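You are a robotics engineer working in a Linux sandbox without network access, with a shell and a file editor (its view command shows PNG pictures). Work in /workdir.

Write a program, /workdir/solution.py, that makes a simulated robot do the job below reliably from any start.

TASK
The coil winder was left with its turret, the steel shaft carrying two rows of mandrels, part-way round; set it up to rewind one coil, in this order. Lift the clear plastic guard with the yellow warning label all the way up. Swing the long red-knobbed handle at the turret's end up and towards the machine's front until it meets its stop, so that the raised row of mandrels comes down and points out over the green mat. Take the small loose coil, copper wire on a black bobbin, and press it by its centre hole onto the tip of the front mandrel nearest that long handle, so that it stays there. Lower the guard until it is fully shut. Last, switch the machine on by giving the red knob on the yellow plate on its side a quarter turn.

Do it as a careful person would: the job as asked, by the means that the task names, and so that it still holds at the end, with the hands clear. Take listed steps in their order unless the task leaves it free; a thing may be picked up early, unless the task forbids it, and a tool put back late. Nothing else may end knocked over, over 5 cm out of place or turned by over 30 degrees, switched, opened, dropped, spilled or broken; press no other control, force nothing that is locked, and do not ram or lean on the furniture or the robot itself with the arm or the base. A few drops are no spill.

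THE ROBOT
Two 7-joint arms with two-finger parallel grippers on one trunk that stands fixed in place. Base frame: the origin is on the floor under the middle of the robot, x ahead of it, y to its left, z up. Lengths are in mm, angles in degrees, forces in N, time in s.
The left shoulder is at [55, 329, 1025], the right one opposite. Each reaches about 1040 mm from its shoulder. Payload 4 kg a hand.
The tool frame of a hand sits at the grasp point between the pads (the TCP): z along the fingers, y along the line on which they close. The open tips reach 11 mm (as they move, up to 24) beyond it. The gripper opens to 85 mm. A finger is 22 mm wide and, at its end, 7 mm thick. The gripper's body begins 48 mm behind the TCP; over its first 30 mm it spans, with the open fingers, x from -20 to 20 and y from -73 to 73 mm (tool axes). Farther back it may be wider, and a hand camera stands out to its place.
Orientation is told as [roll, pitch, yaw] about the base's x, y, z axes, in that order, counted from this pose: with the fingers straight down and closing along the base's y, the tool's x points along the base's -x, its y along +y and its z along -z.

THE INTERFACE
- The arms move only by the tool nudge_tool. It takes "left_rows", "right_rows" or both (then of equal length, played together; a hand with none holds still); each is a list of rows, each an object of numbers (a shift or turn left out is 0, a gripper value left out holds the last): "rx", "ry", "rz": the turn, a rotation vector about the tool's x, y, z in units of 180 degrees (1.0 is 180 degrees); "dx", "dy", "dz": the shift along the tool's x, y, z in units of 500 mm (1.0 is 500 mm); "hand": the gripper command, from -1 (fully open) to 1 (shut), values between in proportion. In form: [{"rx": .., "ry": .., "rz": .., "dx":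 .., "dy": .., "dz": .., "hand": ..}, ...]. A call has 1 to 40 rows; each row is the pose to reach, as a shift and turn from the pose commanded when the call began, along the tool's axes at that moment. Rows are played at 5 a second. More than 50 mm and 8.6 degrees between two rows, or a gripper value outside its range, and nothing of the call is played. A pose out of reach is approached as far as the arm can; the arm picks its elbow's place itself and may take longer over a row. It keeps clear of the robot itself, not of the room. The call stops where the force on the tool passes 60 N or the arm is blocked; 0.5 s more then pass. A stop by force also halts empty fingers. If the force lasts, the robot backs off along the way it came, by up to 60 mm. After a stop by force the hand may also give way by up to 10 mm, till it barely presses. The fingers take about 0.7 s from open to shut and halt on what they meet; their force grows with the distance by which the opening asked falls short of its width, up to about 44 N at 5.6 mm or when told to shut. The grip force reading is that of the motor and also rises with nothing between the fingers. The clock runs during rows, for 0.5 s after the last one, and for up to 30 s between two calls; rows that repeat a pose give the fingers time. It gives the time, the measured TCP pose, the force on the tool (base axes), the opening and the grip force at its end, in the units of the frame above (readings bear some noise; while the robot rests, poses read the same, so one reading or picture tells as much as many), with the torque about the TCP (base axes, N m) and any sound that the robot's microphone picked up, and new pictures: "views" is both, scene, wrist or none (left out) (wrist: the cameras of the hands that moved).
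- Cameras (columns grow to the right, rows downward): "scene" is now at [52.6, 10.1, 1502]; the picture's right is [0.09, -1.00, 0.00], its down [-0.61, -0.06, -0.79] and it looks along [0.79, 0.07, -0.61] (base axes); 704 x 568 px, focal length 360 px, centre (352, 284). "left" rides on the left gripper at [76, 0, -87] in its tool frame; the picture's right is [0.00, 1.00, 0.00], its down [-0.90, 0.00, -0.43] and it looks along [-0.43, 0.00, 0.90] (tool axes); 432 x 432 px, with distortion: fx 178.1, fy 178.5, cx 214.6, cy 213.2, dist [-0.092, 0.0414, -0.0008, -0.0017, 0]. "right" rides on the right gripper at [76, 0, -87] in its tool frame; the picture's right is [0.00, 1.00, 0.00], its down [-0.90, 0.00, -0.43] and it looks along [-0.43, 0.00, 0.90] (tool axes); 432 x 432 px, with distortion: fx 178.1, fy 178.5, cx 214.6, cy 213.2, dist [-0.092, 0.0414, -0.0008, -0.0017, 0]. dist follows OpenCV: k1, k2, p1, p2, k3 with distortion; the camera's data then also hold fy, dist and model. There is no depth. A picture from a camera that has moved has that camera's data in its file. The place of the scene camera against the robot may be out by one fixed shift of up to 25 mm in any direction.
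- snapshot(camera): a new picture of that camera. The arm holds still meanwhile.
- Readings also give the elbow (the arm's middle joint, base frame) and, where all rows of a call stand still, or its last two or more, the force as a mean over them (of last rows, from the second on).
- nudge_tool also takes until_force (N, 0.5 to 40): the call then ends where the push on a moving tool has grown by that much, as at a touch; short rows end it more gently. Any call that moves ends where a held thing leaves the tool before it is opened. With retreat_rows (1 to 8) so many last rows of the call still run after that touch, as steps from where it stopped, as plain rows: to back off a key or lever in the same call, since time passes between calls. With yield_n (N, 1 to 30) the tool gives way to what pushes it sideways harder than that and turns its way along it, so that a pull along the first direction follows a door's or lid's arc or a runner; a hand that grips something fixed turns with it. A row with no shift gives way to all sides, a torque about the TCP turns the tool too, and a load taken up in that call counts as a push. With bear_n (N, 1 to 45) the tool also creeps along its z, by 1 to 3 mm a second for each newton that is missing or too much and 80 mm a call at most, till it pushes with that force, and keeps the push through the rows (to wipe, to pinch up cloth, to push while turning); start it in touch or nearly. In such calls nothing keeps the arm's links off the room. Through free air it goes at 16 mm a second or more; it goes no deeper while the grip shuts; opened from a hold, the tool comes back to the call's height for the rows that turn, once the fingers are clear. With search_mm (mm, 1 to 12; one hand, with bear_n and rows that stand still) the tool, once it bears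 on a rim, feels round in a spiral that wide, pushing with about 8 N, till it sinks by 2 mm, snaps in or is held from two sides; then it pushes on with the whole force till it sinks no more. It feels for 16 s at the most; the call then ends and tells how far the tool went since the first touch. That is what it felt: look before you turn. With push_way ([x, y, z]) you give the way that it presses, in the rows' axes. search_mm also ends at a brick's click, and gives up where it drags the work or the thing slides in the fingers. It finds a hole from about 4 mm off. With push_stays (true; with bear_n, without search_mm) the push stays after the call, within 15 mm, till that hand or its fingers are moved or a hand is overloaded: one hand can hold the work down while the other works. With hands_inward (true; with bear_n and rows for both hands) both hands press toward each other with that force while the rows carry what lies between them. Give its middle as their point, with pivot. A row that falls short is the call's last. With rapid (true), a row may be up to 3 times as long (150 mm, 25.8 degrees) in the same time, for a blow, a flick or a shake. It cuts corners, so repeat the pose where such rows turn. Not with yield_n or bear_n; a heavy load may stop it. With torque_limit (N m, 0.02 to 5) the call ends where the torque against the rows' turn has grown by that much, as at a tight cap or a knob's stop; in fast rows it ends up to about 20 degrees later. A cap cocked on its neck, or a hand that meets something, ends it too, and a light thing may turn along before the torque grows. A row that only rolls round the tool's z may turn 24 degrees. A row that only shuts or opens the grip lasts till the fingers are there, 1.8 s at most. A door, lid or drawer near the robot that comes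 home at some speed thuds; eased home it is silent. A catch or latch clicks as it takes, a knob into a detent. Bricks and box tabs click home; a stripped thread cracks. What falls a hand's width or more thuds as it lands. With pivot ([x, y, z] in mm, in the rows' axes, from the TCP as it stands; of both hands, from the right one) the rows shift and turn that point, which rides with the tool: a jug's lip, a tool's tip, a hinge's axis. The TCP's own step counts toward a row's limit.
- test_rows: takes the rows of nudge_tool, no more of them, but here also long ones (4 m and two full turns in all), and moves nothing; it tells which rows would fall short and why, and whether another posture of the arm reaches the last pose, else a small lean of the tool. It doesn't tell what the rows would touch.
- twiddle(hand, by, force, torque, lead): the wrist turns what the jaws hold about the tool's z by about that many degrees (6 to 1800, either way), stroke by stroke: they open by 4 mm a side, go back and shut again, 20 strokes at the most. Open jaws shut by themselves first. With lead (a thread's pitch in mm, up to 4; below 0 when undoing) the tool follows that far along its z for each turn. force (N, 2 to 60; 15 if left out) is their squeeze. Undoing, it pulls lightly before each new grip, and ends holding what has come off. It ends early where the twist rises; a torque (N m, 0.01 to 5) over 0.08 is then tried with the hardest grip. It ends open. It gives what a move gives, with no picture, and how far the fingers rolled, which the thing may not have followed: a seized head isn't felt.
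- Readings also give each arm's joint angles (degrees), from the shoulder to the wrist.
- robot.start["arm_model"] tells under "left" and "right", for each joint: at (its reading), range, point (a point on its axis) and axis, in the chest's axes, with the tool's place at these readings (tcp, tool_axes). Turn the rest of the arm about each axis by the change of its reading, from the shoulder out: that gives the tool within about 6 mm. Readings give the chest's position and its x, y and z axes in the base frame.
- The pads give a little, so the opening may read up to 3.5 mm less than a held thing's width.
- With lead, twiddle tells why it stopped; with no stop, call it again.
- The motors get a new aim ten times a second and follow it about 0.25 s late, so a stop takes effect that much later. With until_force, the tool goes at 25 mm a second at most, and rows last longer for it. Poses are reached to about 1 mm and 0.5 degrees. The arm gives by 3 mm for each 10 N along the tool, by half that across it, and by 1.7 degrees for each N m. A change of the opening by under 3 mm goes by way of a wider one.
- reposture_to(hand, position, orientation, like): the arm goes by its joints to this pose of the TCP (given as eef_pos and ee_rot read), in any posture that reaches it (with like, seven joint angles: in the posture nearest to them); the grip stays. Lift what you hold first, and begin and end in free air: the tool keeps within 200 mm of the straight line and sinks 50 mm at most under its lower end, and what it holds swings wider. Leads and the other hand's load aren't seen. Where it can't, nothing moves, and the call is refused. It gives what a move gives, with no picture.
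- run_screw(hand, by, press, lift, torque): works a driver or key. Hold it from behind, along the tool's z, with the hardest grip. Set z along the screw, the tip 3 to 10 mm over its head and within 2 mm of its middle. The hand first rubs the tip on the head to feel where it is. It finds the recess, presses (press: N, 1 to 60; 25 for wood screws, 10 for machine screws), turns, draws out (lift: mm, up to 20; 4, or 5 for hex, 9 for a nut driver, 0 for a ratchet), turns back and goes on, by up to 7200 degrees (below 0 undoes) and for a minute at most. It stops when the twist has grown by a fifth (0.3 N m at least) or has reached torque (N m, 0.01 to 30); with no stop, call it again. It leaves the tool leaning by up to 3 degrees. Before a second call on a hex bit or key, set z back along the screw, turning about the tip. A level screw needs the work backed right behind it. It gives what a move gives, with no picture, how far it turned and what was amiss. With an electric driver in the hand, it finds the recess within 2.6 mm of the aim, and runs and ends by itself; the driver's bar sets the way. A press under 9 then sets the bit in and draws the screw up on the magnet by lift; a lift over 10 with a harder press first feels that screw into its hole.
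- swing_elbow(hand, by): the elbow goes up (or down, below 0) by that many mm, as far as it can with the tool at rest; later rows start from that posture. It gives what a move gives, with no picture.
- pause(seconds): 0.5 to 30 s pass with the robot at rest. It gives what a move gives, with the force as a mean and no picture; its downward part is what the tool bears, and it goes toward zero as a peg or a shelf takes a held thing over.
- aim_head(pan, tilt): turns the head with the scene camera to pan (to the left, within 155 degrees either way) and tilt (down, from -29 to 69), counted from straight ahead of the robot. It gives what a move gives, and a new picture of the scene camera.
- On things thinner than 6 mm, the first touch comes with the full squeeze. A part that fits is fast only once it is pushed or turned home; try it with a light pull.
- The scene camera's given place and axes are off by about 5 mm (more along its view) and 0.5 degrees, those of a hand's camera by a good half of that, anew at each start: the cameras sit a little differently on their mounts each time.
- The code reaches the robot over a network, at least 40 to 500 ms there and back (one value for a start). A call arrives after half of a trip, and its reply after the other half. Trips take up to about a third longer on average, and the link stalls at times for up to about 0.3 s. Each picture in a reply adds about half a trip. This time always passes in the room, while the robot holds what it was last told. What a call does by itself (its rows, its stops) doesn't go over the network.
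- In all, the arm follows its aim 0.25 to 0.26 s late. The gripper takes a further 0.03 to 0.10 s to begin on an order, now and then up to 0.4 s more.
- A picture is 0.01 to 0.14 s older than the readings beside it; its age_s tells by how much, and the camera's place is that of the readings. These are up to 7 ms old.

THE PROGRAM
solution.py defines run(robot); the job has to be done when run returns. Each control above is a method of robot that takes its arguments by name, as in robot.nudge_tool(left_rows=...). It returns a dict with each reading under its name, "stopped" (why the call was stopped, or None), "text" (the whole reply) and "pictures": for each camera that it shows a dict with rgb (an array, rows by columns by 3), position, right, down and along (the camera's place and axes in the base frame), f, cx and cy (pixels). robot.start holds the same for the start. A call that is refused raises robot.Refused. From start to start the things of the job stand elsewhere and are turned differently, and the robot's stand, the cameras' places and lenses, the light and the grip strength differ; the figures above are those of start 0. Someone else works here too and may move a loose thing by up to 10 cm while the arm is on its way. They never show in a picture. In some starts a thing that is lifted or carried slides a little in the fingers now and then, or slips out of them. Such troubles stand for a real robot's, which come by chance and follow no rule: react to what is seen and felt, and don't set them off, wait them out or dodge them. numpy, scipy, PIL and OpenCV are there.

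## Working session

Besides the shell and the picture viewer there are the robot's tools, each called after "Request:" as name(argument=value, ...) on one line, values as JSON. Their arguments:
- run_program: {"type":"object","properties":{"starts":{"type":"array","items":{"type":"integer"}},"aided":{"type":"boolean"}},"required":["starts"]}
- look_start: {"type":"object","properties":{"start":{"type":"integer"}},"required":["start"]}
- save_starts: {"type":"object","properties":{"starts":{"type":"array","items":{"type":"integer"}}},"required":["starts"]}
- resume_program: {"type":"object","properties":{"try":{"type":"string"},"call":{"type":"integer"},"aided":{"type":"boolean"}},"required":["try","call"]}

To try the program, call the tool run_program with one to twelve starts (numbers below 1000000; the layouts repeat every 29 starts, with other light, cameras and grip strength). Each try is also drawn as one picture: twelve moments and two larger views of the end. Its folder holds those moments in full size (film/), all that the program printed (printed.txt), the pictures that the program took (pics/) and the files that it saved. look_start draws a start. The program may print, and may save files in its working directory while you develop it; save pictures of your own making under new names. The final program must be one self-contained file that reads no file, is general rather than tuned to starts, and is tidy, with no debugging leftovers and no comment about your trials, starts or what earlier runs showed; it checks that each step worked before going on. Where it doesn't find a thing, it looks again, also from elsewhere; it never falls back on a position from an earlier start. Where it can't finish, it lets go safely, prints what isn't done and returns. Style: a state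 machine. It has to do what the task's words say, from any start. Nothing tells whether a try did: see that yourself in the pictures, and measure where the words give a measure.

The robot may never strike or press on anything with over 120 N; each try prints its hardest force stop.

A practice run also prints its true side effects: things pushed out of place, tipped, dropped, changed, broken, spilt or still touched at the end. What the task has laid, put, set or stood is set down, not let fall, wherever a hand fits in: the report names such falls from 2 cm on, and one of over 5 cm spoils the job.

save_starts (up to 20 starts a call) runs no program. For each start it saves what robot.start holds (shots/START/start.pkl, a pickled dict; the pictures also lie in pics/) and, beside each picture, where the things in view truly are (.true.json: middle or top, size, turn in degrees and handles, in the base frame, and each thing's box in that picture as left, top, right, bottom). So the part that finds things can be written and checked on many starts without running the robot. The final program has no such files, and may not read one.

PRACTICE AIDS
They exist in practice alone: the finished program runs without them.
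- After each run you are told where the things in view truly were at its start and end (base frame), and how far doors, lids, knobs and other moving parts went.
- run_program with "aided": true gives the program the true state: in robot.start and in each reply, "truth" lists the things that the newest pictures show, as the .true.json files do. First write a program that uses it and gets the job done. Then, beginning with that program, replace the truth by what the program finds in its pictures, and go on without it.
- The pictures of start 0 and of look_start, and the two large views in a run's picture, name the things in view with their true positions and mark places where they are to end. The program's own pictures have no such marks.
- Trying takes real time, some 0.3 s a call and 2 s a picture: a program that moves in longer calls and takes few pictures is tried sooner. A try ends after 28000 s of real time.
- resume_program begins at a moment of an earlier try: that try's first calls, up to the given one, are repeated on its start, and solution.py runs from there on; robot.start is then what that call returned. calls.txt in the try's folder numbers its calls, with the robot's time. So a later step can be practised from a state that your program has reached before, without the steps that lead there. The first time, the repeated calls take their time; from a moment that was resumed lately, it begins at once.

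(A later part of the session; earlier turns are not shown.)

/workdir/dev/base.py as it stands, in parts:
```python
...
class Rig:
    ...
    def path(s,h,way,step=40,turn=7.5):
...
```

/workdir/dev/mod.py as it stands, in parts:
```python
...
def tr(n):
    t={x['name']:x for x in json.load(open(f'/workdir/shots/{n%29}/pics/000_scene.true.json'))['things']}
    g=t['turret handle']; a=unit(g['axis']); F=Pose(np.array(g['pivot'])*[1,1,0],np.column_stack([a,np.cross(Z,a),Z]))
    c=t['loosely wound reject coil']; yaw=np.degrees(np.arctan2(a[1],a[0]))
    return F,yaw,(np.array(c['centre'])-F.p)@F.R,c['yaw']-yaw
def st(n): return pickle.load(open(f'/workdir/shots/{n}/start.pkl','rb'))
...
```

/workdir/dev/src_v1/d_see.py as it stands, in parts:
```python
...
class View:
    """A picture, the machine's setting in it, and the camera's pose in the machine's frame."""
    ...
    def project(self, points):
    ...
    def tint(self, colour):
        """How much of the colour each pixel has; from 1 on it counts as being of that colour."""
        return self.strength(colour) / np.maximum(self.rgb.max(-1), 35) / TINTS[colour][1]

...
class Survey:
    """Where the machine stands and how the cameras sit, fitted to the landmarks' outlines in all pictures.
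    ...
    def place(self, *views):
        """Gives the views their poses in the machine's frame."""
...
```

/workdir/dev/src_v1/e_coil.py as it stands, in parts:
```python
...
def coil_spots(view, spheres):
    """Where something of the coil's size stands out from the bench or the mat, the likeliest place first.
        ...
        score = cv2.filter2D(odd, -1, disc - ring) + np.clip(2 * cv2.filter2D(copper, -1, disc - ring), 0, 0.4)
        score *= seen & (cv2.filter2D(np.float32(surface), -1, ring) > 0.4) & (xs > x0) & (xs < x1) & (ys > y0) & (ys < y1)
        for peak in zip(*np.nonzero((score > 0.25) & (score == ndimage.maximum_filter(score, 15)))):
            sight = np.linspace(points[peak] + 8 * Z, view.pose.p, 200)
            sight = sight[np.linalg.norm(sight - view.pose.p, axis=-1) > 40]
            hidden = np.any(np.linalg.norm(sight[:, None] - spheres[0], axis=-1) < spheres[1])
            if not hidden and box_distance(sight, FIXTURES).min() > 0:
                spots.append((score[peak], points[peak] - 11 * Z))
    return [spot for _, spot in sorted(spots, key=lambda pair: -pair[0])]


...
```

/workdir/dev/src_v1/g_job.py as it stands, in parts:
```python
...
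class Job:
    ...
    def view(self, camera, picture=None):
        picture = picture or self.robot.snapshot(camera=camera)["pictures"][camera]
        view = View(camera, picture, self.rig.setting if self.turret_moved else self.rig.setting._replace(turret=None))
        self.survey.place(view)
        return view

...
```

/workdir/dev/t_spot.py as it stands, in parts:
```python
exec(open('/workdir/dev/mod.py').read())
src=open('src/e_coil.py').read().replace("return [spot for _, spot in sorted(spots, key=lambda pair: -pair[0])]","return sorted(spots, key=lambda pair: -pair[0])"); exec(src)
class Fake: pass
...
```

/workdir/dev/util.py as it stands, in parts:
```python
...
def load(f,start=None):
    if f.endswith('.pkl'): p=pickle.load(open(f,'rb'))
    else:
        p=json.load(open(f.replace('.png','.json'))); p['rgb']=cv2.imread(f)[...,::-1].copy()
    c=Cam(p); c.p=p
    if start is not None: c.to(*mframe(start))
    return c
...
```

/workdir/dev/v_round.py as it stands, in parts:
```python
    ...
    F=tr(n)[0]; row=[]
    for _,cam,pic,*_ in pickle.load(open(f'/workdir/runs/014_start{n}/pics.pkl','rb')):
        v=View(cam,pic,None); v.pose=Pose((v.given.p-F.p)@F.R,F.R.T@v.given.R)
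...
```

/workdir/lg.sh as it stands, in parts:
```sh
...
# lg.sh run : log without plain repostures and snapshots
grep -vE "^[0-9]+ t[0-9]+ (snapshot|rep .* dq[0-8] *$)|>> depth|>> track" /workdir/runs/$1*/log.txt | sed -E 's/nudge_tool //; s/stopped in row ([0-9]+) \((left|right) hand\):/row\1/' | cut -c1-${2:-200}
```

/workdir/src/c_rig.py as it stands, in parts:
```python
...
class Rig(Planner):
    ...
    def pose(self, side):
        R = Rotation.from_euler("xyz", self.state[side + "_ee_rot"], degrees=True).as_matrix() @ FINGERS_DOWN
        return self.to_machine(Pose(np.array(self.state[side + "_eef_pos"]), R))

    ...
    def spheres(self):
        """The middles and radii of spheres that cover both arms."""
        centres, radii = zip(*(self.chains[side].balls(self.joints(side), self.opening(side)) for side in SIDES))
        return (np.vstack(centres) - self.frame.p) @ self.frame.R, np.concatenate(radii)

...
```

```bash
cd /workdir && cat dev/t_spot.py; cat > dev/t_spot2.py <<'E'
exec(open('/workdir/dev/mod.py').read())
import sys,inspect as I
src=open('/workdir/src/e_coil.py').read().replace("return [spot for _, spot in sorted(spots, key=lambda pair: -pair[0])]","return sorted(spots, key=lambda pair: -pair[0])")
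exec(src)
class R_:
    Refused=KeyError
for d in sorted(sum((glob.glob('/workdir/runs/'+a+'*') for a in sys.argv[1:]),[])):
    if not os.path.exists(d+'/pics.pkl'): continue
    n=int(d.split('start')[1]); F,yaw,c,cy=tr(n); r=R_(); r.start=st(n%29); g=Rig(r)
    log=open(d+'/log.txt').read().split('\n'); calls=set(); last=None
    for l in log:
        if ' snapshot ' in l: last=int(l.split()[0])
        if '>> coil_spots' in l: calls.add(last)
    for call,cam,pic,setting,frame,rd in pickle.load(open(d+'/pics.pkl','rb')):
        if call not in calls: continue
        g.frame=Pose(*frame); g.state={**r.start,**rd}; s=Survey(); s.values[:3]=[*frame[0][:2],np.degrees(np.arctan2(frame[1][1,0],frame[1][0,0]))]
        v=View(cam,pic,Setting(*setting)); s.place(v)
        sp=coil_spots(v,g.spheres())
        print(d[-12:],call,cam,'true',c[:2].round(),[(round(float(a),2),p.round().astype(int).tolist()) for a,p in sp[:4]])
E
python3 dev/t_spot2.py 012 013
```

```text
exec(open('/workdir/dev/mod.py').read())
src=open('src/e_coil.py').read().replace("return [spot for _, spot in sorted(spots, key=lambda pair: -pair[0])]","return sorted(spots, key=lambda pair: -pair[0])"); exec(src)
class Fake: pass
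for n in range(40):
    s=st(n); F,yaw,c,cy=tr(n); r=Fake(); r.start=s; g=Rig(r)
    S=Survey(); S.views=[View(k,s['pictures'][k],Setting(0,80)) for k in S.CAMERAS]; S.values[:4]=[*F.p[:2],yaw,80]; S.fit((35,20,10,4))
    B=[g.chains[h].balls(g.joints(h),85) for h in SIDES]; sp=((np.vstack([b[0] for b in B])-F.p)@F.R,np.concatenate([b[1] for b in B]))
    out=''
    for v in S.views[:2]:
        t=time.time(); L=coil_spots(v,sp)
        out+=' | '+' '.join(f"{a:.2f}"+(f"*{np.linalg.norm((p-c)[:2]):.0f}" if np.linalg.norm((p-c)[:2])<20 else f"{p.astype(int).tolist()}") for a,p in L[:3])
    print(n,out,round(time.time()-t,1))
s/012_start0 66 scene true [-276.  404.] [(1.36, [-294, 394, 710]), (0.72, [-116, 116, 800]), (0.64, [116, 118, 800]), (0.62, [236, 116, 800])]
s/012_start0 71 left true [-276.  404.] [(0.8, [-326, 346, 710]), (0.8, [-326, 452, 710]), (0.59, [-282, 400, 710]), (0.51, [-368, 276, 710])]
/013_start10 72 scene true [-281.  235.] [(1.34, [-290, 220, 710]), (0.42, [-172, 202, 800]), (0.36, [-100, 166, 800]), (0.31, [-124, 140, 800])]
/013_start10 77 left true [-281.  235.] [(0.81, [-358, 224, 710]), (0.78, [-286, 298, 710]), (0.65, [-288, 234, 710]), (0.51, [-264, 388, 710])]
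/013_start10 104 scene true [-281.  235.] [(1.3, [-310, 314, 710]), (0.46, [-172, 202, 800]), (0.38, [-102, 166, 800]), (0.38, [-124, 142, 800])]
/013_start10 107 left true [-281.  235.] [(0.81, [-350, 284, 710]), (0.81, [-350, 366, 710]), (0.59, [-304, 328, 710]), (0.49, [-388, 428, 710])]
/013_start11 93 scene true [-277.  325.] [(1.35, [-280, 338, 710]), (0.6, [144, 148, 800]), (0.59, [-102, 148, 800]), (0.55, [-224, 256, 710])]
/013_start11 101 left true [-277.  325.] [(0.8, [-320, 274, 710]), (0.79, [-322, 378, 710]), (0.66, [-280, 324, 710]), (0.54, [-360, 448, 710])]
/013_start13 66 scene true [-287.  324.] [(1.18, [-282, 338, 710]), (0.68, [272, 154, 800]), (0.68, [-88, 150, 800]), (0.64, [24, 146, 800])]
/013_start13 73 left true [-287.  324.] [(0.8, [-334, 262, 710]), (0.8, [-332, 364, 710]), (0.64, [-288, 320, 710]), (0.64, [-116, 170, 710])]
/013_start15 66 scene true [-279.  288.] [(1.19, [-296, 266, 710]), (0.66, [-94, 124, 800]), (0.4, [-76, 150, 800])]
/013_start15 70 left true [-279.  288.] [(0.81, [-334, 234, 710]), (0.81, [-334, 332, 710]), (0.63, [-286, 288, 710]), (0.5, [-370, 176, 710])]
s/013_start2 65 scene true [-283.  232.] [(1.04, [-308, 236, 710]), (0.78, [-122, 138, 800]), (0.67, [228, 134, 800]), (0.65, [-12, 134, 800])]
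s/013_start2 73 left true [-283.  232.] [(0.81, [-354, 226, 710]), (0.78, [-282, 302, 710]), (0.54, [-288, 238, 710]), (0.52, [-260, 392, 710])]
s/013_start5 75 scene true [-313.  124.] [(0.99, [-322, 120, 710]), (0.66, [-122, 136, 800]), (0.64, [122, 130, 800]), (0.4, [-108, 158, 800])]
s/013_start5 80 left true [-313.  124.] [(0.8, [-354, 176, 710]), (0.75, [-356, 72, 710]), (0.55, [-308, 128, 710]), (0.51, [-394, 242, 710])]
s/013_start5 84 left true [-313.  124.] [(1.1, [-316, 124, 710]), (0.43, [-256, 118, 710])]
s/013_start5 87 left true [-313.  124.] [(0.8, [-356, 176, 710]), (0.75, [-356, 74, 710]), (0.54, [-308, 128, 710]), (0.5, [-396, 246, 710])]
s/013_start5 97 left true [-313.  124.] [(0.56, [-56, 200, 800]), (0.49, [-240, 214, 800]), (0.47, [128, 288, 710]), (0.47, [-56, 340, 710])]
s/013_start5 101 left true [-313.  124.] [(0.7, [-282, 292, 710]), (0.5, [-348, 398, 710]), (0.46, [-346, 48, 710]), (0.42, [-294, 174, 800])]
s/013_start5 115 scene true [-313.  124.] [(0.99, [-324, 120, 710]), (0.66, [-122, 134, 800]), (0.66, [120, 132, 800]), (0.34, [-108, 160, 800])]
s/013_start5 121 left true [-313.  124.] [(0.8, [-354, 166, 710]), (0.74, [-354, 84, 710]), (0.57, [-308, 128, 710]), (0.48, [-390, 226, 710])]
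s/013_start5 129 scene true [-313.  124.] [(0.99, [-324, 120, 710]), (0.66, [-122, 136, 800]), (0.64, [120, 132, 800]), (0.39, [-108, 158, 800])]
s/013_start5 139 left true [-313.  124.] [(0.81, [-354, 166, 710]), (0.75, [-354, 84, 710]), (0.55, [-308, 128, 710]), (0.48, [-390, 226, 710])]
s/013_start5 142 left true [-313.  124.] [(1.05, [-316, 124, 710]), (0.43, [-258, 112, 710])]
s/013_start5 145 left true [-313.  124.] [(0.81, [-354, 168, 710]), (0.75, [-354, 84, 710]), (0.58, [-308, 128, 710]), (0.49, [-392, 228, 710])]
s/013_start5 153 left true [-313.  124.] [(0.52, [-166, 204, 800]), (0.48, [-222, 214, 800]), (0.47, [96, 276, 710]), (0.45, [134, 462, 710])]
s/013_start5 156 left true [-313.  124.] [(1.13, [-314, 132, 710]), (0.65, [-382, 208, 710]), (0.58, [-380, 172, 710]), (0.54, [-226, 86, 800])]
s/013_start5 159 left true [-313.  124.] [(0.8, [-354, 170, 710]), (0.74, [-356, 86, 710]), (0.56, [-308, 128, 710]), (0.49, [-390, 230, 710])]
s/013_start5 169 scene true [-313.  124.] [(1.0, [-324, 120, 710]), (0.67, [-124, 136, 800]), (0.65, [120, 130, 800]), (0.38, [-108, 158, 800])]
s/013_start5 176 left true [-313.  124.] [(0.81, [-354, 166, 710]), (0.74, [-356, 82, 710]), (0.56, [-308, 128, 710]), (0.49, [-390, 224, 710])]
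s/013_start5 181 scene true [-313.  124.] [(0.99, [-324, 120, 710]), (0.67, [120, 132, 800]), (0.66, [-122, 136, 800]), (0.39, [-108, 158, 800])]
s/013_start5 187 left true [-313.  124.] [(0.81, [-350, 168, 710]), (0.74, [-350, 86, 710]), (0.54, [-306, 128, 710]), (0.49, [-386, 226, 710])]
s/013_start5 190 left true [-313.  124.] [(1.0, [-316, 124, 710])]
s/013_start5 193 left true [-313.  124.] [(0.81, [-354, 166, 710]), (0.75, [-354, 84, 710]), (0.56, [-308, 128, 710]), (0.49, [-390, 226, 710])]
s/013_start5 199 left true [-313.  124.] [(0.52, [-168, 204, 800]), (0.48, [-294, 72, 800]), (0.48, [-224, 214, 800]), (0.47, [94, 276, 710])]
s/013_start5 202 left true [-313.  124.] [(1.21, [-314, 132, 710]), (0.66, [-382, 208, 710]), (0.58, [-378, 172, 710]), (0.52, [-366, 330, 710])]
s/013_start5 205 left true [-313.  124.] [(0.81, [-354, 170, 710]), (0.74, [-356, 88, 710]), (0.55, [-308, 128, 710]), (0.49, [-390, 228, 710])]
s/013_start5 208 left true [-313.  124.] [(1.16, [-314, 130, 710]), (0.71, [-392, 290, 710]), (0.51, [-374, 370, 710]), (0.49, [-254, 128, 710])]
s/013_start5 210 left true [-313.  124.] [(1.2, [-320, 142, 710]), (0.4, [-116, 244, 710]), (0.36, [-200, 152, 710]), (0.32, [-254, 140, 710])]
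s/013_start5 212 left true [-313.  124.] [(1.0, [-314, 128, 710]), (1.0, [-312, 126, 710]), (1.0, [-312, 128, 710]), (0.8, [-378, 228, 710])]
s/013_start5 214 left true [-313.  124.] [(1.37, [-314, 130, 710]), (0.77, [-404, 350, 710]), (0.75, [-404, 268, 710]), (0.64, [-116, 186, 710])]
s/013_start5 216 left true [-313.  124.] [(0.68, [-238, 128, 800]), (0.56, [-188, 234, 710]), (0.52, [-248, 362, 710]), (0.5, [280, 116, 800])]
s/013_start5 218 left true [-313.  124.] [(1.2, [-310, 144, 710]), (0.81, [-286, 324, 710]), (0.81, [-286, 404, 710]), (0.5, [-324, 464, 710])]
s/013_start5 223 left true [-313.  124.] [(0.81, [-354, 170, 710]), (0.75, [-354, 88, 710]), (0.57, [-308, 128, 710]), (0.49, [-390, 228, 710])]
s/013_start5 226 left true [-313.  124.] [(1.25, [-316, 128, 710]), (0.72, [-394, 290, 710]), (0.55, [-250, 132, 710]), (0.51, [-376, 368, 710])]
s/013_start5 228 left true [-313.  124.] [(1.22, [-320, 142, 710]), (0.41, [-124, 234, 710]), (0.37, [-124, 200, 710]), (0.33, [-254, 140, 710])]
s/013_start5 231 left true [-313.  124.] [(1.26, [-310, 144, 710]), (0.7, [-294, 82, 800]), (0.63, [270, 88, 800]), (0.59, [-218, 94, 800])]
s/013_start5 236 left true [-313.  124.] [(0.81, [-352, 180, 710]), (0.74, [-352, 98, 710]), (0.52, [-306, 126, 710]), (0.5, [-388, 240, 710])]
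s/013_start5 239 left true [-313.  124.] [(1.29, [-314, 128, 710]), (0.73, [-390, 300, 710]), (0.71, [-248, 128, 710]), (0.51, [-372, 378, 710])]
s/013_start5 242 left true [-313.  124.] [(0.8, [-354, 166, 710]), (0.74, [-354, 82, 710]), (0.52, [-308, 128, 710]), (0.49, [-390, 226, 710])]
s/013_start5 245 left true [-313.  124.] [(0.86, [-62, 144, 800]), (0.71, [-354, 60, 710]), (0.59, [-102, 102, 800]), (0.36, [-234, 290, 710])]
s/013_start5 248 left true [-313.  124.] [(0.81, [-354, 168, 710]), (0.75, [-354, 84, 710]), (0.57, [-308, 128, 710]), (0.49, [-390, 226, 710])]
s/013_start5 251 left true [-313.  124.] [(1.05, [-316, 124, 710])]
s/013_start5 256 left true [-313.  124.] [(0.42, [-272, 96, 800]), (0.31, [-202, 160, 800]), (0.3, [-368, 146, 710]), (0.3, [-316, 76, 710])]
s/013_start5 258 left true [-313.  124.] [(0.75, [-90, 114, 800]), (0.7, [-334, 82, 710]), (0.61, [146, 110, 800]), (0.5, [-218, 296, 710])]
s/013_start5 264 left true [-313.  124.] [(0.81, [-354, 166, 710]), (0.75, [-354, 84, 710]), (0.57, [-308, 128, 710]), (0.48, [-390, 224, 710])]
s/013_start5 270 scene true [-313.  124.] [(0.99, [-324, 118, 710]), (0.67, [-124, 134, 800]), (0.66, [120, 132, 800]), (0.39, [-108, 158, 800])]
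s/013_start5 275 left true [-313.  124.] [(0.81, [-354, 166, 710]), (0.75, [-354, 82, 710]), (0.57, [-308, 126, 710]), (0.49, [-390, 224, 710])]
s/013_start5 283 scene true [-313.  124.] [(0.99, [-324, 118, 710]), (0.66, [-124, 136, 800]), (0.66, [120, 132, 800]), (0.33, [-110, 158, 800])]
s/013_start5 293 left true [-313.  124.] [(0.8, [-352, 168, 710]), (0.73, [-352, 84, 710]), (0.58, [-306, 128, 710]), (0.49, [-388, 228, 710])]
s/013_start5 314 scene true [-313.  124.] [(0.99, [-324, 118, 710]), (0.66, [-122, 136, 800]), (0.66, [120, 132, 800]), (0.39, [-108, 158, 800])]
s/013_start5 320 left true [-313.  124.] [(0.81, [-352, 168, 710]), (0.74, [-352, 84, 710]), (0.52, [-306, 126, 710]), (0.49, [-388, 226, 710])]
```

```bash
cd /workdir && grep -E ">> (fit|coil_spots|choose)|!!|=====" runs/013_start5/log.txt | sed -n '/swing_turret/,$p' | cut -c1-200 | head -60;  grep -E ">> fit|=====" runs/013_start1[0135]/log.txt | cut -c1-150 | grep -v "RAISE\|SIZE\|SWING\|SWITCH\|LOOK\|DONE"
```

```text
  >> swing_turret (2.3s) ======== -> FIND_COIL
  >> coil_spots (0.2s) [[-314.0, 122.0, 710.0], [-110.0, 140.0, 800.0], [138.0, 138.0, 800.0], [260.0, 130.0, 800.0]]
  >> choose (0.0s) Move #0  merit 30.0 q[-4.0, 42.0, -24.0, 131.0, -40.0, -34.0, 33.0]
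  >> coil_spots (0.1s) [[-308.0, 126.0, 710.0], [-396.0, 242.0, 710.0], [-396.0, 6.0, 710.0], [-144.0, 282.0, 710.0]]
  >> fit (0.8s) [-314.7, 124.0, 719.5] x[0.89, 0.46, 0.0] z[0.0, 0.0, 1.0] misfit 0.17
  >> fit (0.7s) [-401.2, 244.4, 721.7] x[0.82, -0.58, 0.0] z[-0.58, -0.82, 0.0] misfit 0.10
  >> fit (0.7s) [-397.3, 5.8, 719.5] x[0.74, 0.67, 0.0] z[0.0, 0.0, 1.0] misfit 0.08
  >> choose (0.0s) Move #0  merit 32.7 q[-2.0, 63.0, -65.0, 134.0, -66.0, -77.0, 43.0]
  >> coil_spots (0.1s) [[-316.0, 122.0, 710.0]]
  >> fit (0.7s) [-314.6, 123.4, 719.5] x[0.89, 0.45, 0.0] z[0.0, 0.0, 1.0] misfit 0.05
  >> choose (0.0s) Move #0  merit 31.2 q[-25.0, 57.0, -56.0, 130.0, -55.0, -55.0, 59.0]
  >> coil_spots (0.1s) [[-308.0, 126.0, 710.0], [-396.0, 244.0, 710.0], [-394.0, 10.0, 710.0], [-190.0, 282.0, 710.0]]
  >> fit (0.9s) [-314.7, 123.7, 719.5] x[0.89, 0.46, 0.0] z[0.0, 0.0, 1.0] misfit 0.17
  >> fit (0.8s) [-401.4, 245.7, 721.7] x[0.8, -0.6, 0.0] z[-0.6, -0.8, 0.0] misfit 0.09
  >> fit (0.7s) [-397.1, 7.7, 719.5] x[0.8, 0.6, 0.0] z[0.0, 0.0, 1.0] misfit 0.10
  >> choose (0.2s) Move #9  merit 50.6 q[-30.0, 64.0, -48.0, 50.0, 8.0, 65.0, 93.0]
  >> coil_spots (0.1s) [[-246.0, 214.0, 800.0], [-156.0, 320.0, 710.0], [278.0, 106.0, 800.0], [-58.0, 340.0, 710.0]]
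  >> fit (0.7s) [-247.5, 215.9, 809.5] x[-0.73, 0.68, 0.0] z[0.0, 0.0, 1.0] misfit 0.05
  >> choose (0.0s) Move #0  merit 60.1 q[-9.0, 29.0, -8.0, 118.0, -54.0, -2.0, 58.0]
  >> coil_spots (0.1s) [[-348.0, 396.0, 710.0], [-348.0, 40.0, 710.0], [-60.0, 214.0, 800.0], [-58.0, 214.0, 800.0]]
  >> fit (0.8s) [-210.7, 222.4, 812.8] x[-0.0, -0.0, -1.0] z[-0.03, -1.0, 0.0] misfit 0.10
  >> fit (0.9s) [-217.0, 207.2, 811.7] x[-0.99, -0.12, 0.0] z[-0.12, 0.99, 0.0] misfit 0.10
  >> fit (0.9s) [-254.6, 207.8, 811.7] x[1.0, -0.03, 0.0] z[-0.03, -1.0, 0.0] misfit 0.11
  >> find_coil (15.2s) ======== -> TAKE_COIL
  >> choose (0.2s) Delivery #1 Delivery(grasp=Grasp(side='left', axis=0, sign=-1, tilt=45), roll=array([-0., -0., -1.])) merit 19.3 q[-46.0, 76.0, -68.0, 50.0, 20.0, 80.0, 90.0]
  >> fit (0.0s) [-213.9, 214.7, 811.7] x[-1.0, -0.01, 0.0] z[-0.01, 1.0, 0.0] misfit 0.07
  !! track: the coil is no longer where it was
  !! take_coil: the coil is no longer where it was
  >> choose (0.1s) Move #4  merit 41.4 q[50.0, 13.0, 118.0, 83.0, -12.0, 103.0, -159.0]
  >> coil_spots (0.2s) [[-314.0, 122.0, 710.0], [-110.0, 140.0, 800.0], [138.0, 136.0, 800.0], [-94.0, 164.0, 800.0]]
  >> choose (0.0s) Move #0  merit 33.4 q[-17.0, 49.0, -42.0, 130.0, 129.0, 44.0, -131.0]
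  >> coil_spots (0.2s) [[-308.0, 126.0, 710.0]]
  >> fit (1.1s) [-314.7, 123.5, 719.5] x[0.89, 0.46, 0.0] z[0.0, 0.0, 1.0] misfit 0.17
  >> find_coil (3.0s) ======== -> TAKE_COIL
  !! choose: the arms find no room for it
  !! take_coil: the arms find no room for it
  >> choose (0.1s) Move #1  merit 39.8 q[137.0, -12.0, -81.0, 79.0, -12.0, 103.0, -161.0]
  >> coil_spots (0.2s) [[-314.0, 122.0, 710.0], [-108.0, 140.0, 800.0], [138.0, 138.0, 800.0], [-94.0, 164.0, 800.0]]
  >> choose (0.0s) Move #0  merit 33.4 q[-11.0, 46.0, -34.0, 130.0, 133.0, 39.0, -138.0]
  >> coil_spots (0.1s) [[-308.0, 124.0, 710.0], [-390.0, 24.0, 710.0]]
  >> fit (1.1s) [-314.6, 123.5, 719.5] x[0.88, 0.47, 0.0] z[0.0, 0.0, 1.0] misfit 0.18
  >> fit (0.9s) [-392.5, 23.0, 719.5] x[0.73, 0.68, 0.0] z[0.0, 0.0, 1.0] misfit 0.12
  >> choose (0.0s) Move #0  merit 29.1 q[-2.0, 57.0, -57.0, 135.0, 117.0, 68.0, -140.0]
  >> coil_spots (0.1s) [[-316.0, 122.0, 710.0], [-256.0, 108.0, 710.0]]
  >> fit (0.9s) [-314.5, 123.5, 719.5] x[0.89, 0.45, 0.0] z[0.0, 0.0, 1.0] misfit 0.06
  >> fit (0.9s) [-249.3, 102.2, 722.8] x[0.0, -0.0, -1.0] z[0.27, -0.96, 0.0] misfit 0.18
  >> choose (0.0s) Move #0  merit 34.8 q[-23.0, 55.0, -53.0, 130.0, 125.0, 52.0, -123.0]
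  >> coil_spots (0.2s) [[-308.0, 124.0, 710.0], [-390.0, 24.0, 710.0], [-216.0, 282.0, 710.0], [-172.0, 282.0, 710.0]]
  >> fit (1.1s) [-314.3, 123.4, 719.5] x[0.89, 0.46, 0.0] z[0.0, 0.0, 1.0] misfit 0.18
  >> fit (1.1s) [-392.5, 23.3, 719.5] x[0.73, 0.68, 0.0] z[0.0, 0.0, 1.0] misfit 0.12
  >> choose (0.3s) Move #9  merit 50.0 q[-17.0, 58.0, -8.0, 50.0, 149.0, -69.0, -69.0]
  >> coil_spots (0.2s) [[280.0, 106.0, 800.0], [-142.0, 322.0, 710.0], [-76.0, 336.0, 710.0], [-406.0, 202.0, 710.0]]
  >> choose (0.0s) Move #0  merit 48.3 q[-94.0, 56.0, -71.0, 129.0, 67.0, 5.0, -19.0]
  >> coil_spots (0.1s) [[-314.0, 126.0, 710.0], [-378.0, 168.0, 710.0], [-406.0, 424.0, 710.0], [268.0, 120.0, 800.0]]
  >> choose (0.0s) Move #0  merit 36.2 q[-33.0, 80.0, -81.0, 130.0, 122.0, 82.0, -102.0]
  >> coil_spots (0.1s) [[-308.0, 124.0, 710.0], [-218.0, 280.0, 710.0]]
  >> fit (1.0s) [-314.5, 123.3, 719.5] x[0.88, 0.47, 0.0] z[0.0, 0.0, 1.0] misfit 0.18
  >> find_coil (17.2s) ======== -> TAKE_COIL
  !! choose: the arms find no room for it
  !! take_coil: the arms find no room for it
runs/013_start10/log.txt:  >> swing_turret (2.5s) ======== -> FIND_COIL
runs/013_start10/log.txt:  >> fit (0.9s) [-282.2, 233.8, 719.5] x[-0.19, 0.98, 0.0] z[0.0, 0.0, 1.0] misfit 0.03
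runs/013_start10/log.txt:  >> fit (1.4s) [-241.3, 209.7, 812.8] x[-0.0, 0.0, -1.0] z[-0.12, 0.99, 0.0] misfit 0.06
runs/013_start10/log.txt:  >> find_coil (3.7s) ======== -> TAKE_COIL
runs/013_start10/log.txt:  >> fit (0.0s) [-281.0, 234.4, 719.5] x[-0.21, 0.98, 0.0] z[0.0, 0.0, 1.0] misfit 0.10
runs/013_start10/log.txt:  >> fit (0.0s) [-281.3, 233.7, 719.5] x[-0.19, 0.98, 0.0] z[0.0, 0.0, 1.0] misfit 0.03
runs/013_start10/log.txt:  >> take_coil (3.5s) ======== -> FIND_COIL
runs/013_start10/log.txt:  >> fit (1.0s) [-300.2, 328.0, 719.5] x[0.01, 1.0, 0.0] z[0.0, 0.0, 1.0] misfit 0.04
runs/013_start10/log.txt:  >> fit (1.1s) [-388.3, 221.6, 719.5] x[0.74, 0.67, 0.0] z[0.0, 0.0, 1.0] misfit 0.11
runs/013_start10/log.txt:  >> find_coil (4.1s) ======== -> TAKE_COIL
runs/013_start10/log.txt:  >> fit (0.0s) [-300.5, 328.3, 719.5] x[0.01, 1.0, 0.0] z[0.0, 0.0, 1.0] misfit 0.03
runs/013_start10/log.txt:  >> fit (0.0s) [-300.5, 328.3, 719.5] x[0.02, 1.0, 0.0] z[0.0, 0.0, 1.0] misfit 0.07
runs/013_start10/log.txt:  >> fit (0.0s) [-348.9, 327.7, 781.9] x[0.01, 1.0, -0.0] z[0.01, 0.0, 1.0] misfit 0.13
runs/013_start10/log.txt:  >> take_coil (0.4s) ======== -> PRESS_COIL
runs/013_start10/log.txt:  >> fit (0.1s) [-225.0, 168.6, 938.2] x[-0.01, -0.01, -1.0] z[0.01, 1.0, -0.01] misfit 0.50
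runs/013_start10/log.txt:  >> press_coil (0.9s) ======== -> SHUT_GUARD
runs/013_start11/log.txt:  >> swing_turret (2.3s) ======== -> FIND_COIL
runs/013_start11/log.txt:  >> fit (0.8s) [-278.3, 325.0, 719.5] x[-0.76, 0.65, 0.0] z[0.0, 0.0, 1.0] misfit 0.04
runs/013_start11/log.txt:  >> fit (0.7s) [-366.9, 201.7, 721.7] x[-0.8, -0.6, 0.0] z[-0.6, 0.8, 0.0] misfit 0.08
runs/013_start11/log.txt:  >> find_coil (3.0s) ======== -> TAKE_COIL
runs/013_start11/log.txt:  >> fit (0.0s) [-278.5, 324.9, 719.5] x[-0.76, 0.65, 0.0] z[0.0, 0.0, 1.0] misfit 0.04
runs/013_start11/log.txt:  >> fit (0.1s) [-278.8, 324.9, 719.5] x[-0.75, 0.66, 0.0] z[0.0, 0.0, 1.0] misfit 0.11
runs/013_start11/log.txt:  >> fit (0.1s) [-317.0, 357.2, 781.6] x[-0.73, 0.68, -0.05] z[-0.04, 0.03, 1.0] misfit 0.14
runs/013_start11/log.txt:  >> take_coil (0.4s) ======== -> PRESS_COIL
runs/013_start11/log.txt:  >> fit (0.1s) [-226.3, 166.6, 938.4] x[-1.0, -0.06, 0.01] z[-0.06, 1.0, -0.0] misfit 0.22
runs/013_start11/log.txt:  >> press_coil (0.3s) ======== -> SHUT_GUARD
runs/013_start13/log.txt:  >> swing_turret (2.0s) ======== -> FIND_COIL
runs/013_start13/log.txt:  >> fit (0.8s) [-287.7, 322.4, 719.5] x[0.63, 0.77, 0.0] z[0.0, 0.0, 1.0] misfit 0.03
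runs/013_start13/log.txt:  >> fit (0.7s) [-381.5, 191.4, 721.7] x[-0.8, -0.6, 0.0] z[-0.6, 0.8, 0.0] misfit 0.11
runs/013_start13/log.txt:  >> find_coil (3.1s) ======== -> TAKE_COIL
runs/013_start13/log.txt:  >> fit (0.0s) [-287.5, 322.7, 719.5] x[0.63, 0.77, 0.0] z[0.0, 0.0, 1.0] misfit 0.05
runs/013_start13/log.txt:  >> fit (0.1s) [-287.8, 322.2, 719.5] x[0.61, 0.79, 0.0] z[0.0, 0.0, 1.0] misfit 0.08
runs/013_start13/log.txt:  >> fit (0.0s) [-329.1, 349.3, 778.3] x[0.59, 0.81, -0.01] z[-0.02, 0.03, 1.0] misfit 0.23
runs/013_start13/log.txt:  >> take_coil (0.4s) ======== -> PRESS_COIL
runs/013_start13/log.txt:  >> fit (0.0s) [-228.2, 167.3, 937.8] x[0.02, -0.0, -1.0] z[-0.03, 1.0, -0.01] misfit 0.49
runs/013_start13/log.txt:  >> press_coil (0.2s) ======== -> SHUT_GUARD
runs/013_start15/log.txt:  >> swing_turret (2.1s) ======== -> FIND_COIL
runs/013_start15/log.txt:  >> fit (0.9s) [-280.5, 288.0, 719.5] x[0.79, 0.61, 0.0] z[0.0, 0.0, 1.0] misfit 0.03
runs/013_start15/log.txt:  >> fit (0.8s) [-373.7, 167.9, 719.5] x[0.77, 0.64, 0.0] z[0.0, 0.0, 1.0] misfit 0.08
runs/013_start15/log.txt:  >> find_coil (3.4s) ======== -> TAKE_COIL
runs/013_start15/log.txt:  >> fit (0.0s) [-280.8, 288.0, 719.5] x[0.79, 0.61, 0.0] z[0.0, 0.0, 1.0] misfit 0.06
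runs/013_start15/log.txt:  >> fit (0.0s) [-280.9, 288.0, 719.5] x[0.77, 0.64, 0.0] z[0.0, 0.0, 1.0] misfit 0.06
runs/013_start15/log.txt:  >> fit (0.1s) [-312.7, 323.0, 779.7] x[0.77, 0.64, -0.0] z[-0.05, 0.06, 1.0] misfit 0.13
runs/013_start15/log.txt:  >> take_coil (0.5s) ======== -> PRESS_COIL
runs/013_start15/log.txt:  >> fit (0.1s) [-225.2, 165.5, 937.0] x[0.03, 0.0, -1.0] z[-0.06, 1.0, 0.0] misfit 0.39
runs/013_start15/log.txt:  >> press_coil (0.4s) ======== -> SHUT_GUARD
```

```bash
cd /workdir && cat > /tmp/t.py <<'E'
exec(open('/workdir/dev/mod.py').read())
ims=[]
for d,calls in (('013_start5',(80,84,142,156,208,212,214,218)),('013_start2',(73,78,80,86)),('013_start13',(73,77,79)),('013_start11',(101,))):
    n=int(d.split('start')[1]); F,yaw,c,cy=tr(n)
    for call,cam,pic,setting,frame,rd in pickle.load(open(f'runs/{d}/pics.pkl','rb')):
        if call not in calls: continue
        s=Survey(); s.values[:3]=[*frame[0][:2],np.degrees(np.arctan2(frame[1][1,0],frame[1][0,0]))]
        v=View(cam,pic,Setting(*setting)); s.place(v); u=v.project(c)
        im=cv2.getRectSubPix(v.rgb[...,::-1].astype(np.uint8),(80,80),tuple(map(float,u))); t=cv2.getRectSubPix(np.float32(v.tint('copper')),(80,80),tuple(map(float,u)))
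        im=cv2.resize(im,None,fx=3,fy=3,interpolation=cv2.INTER_CUBIC); t=cv2.resize(np.uint8(np.clip(t*128,0,255)),None,fx=3,fy=3,interpolation=cv2.INTER_NEAREST)
        t=np.dstack([t,t,np.where(t>128,255,t)])
        cv2.putText(im,f'{d[4:]} {call} {(v.pose.p-c).round()}',(2,12),0,0.38,(0,255,255),1); ims.append(np.hstack([im,t]))
while len(ims)%3: ims.append(ims[0]*0)
cv2.imwrite('v/a.png',np.vstack([np.hstack(ims[i:i+3]) for i in range(0,len(ims),3)]))
E
python3 /tmp/t.py
```

```text
(no output)
```

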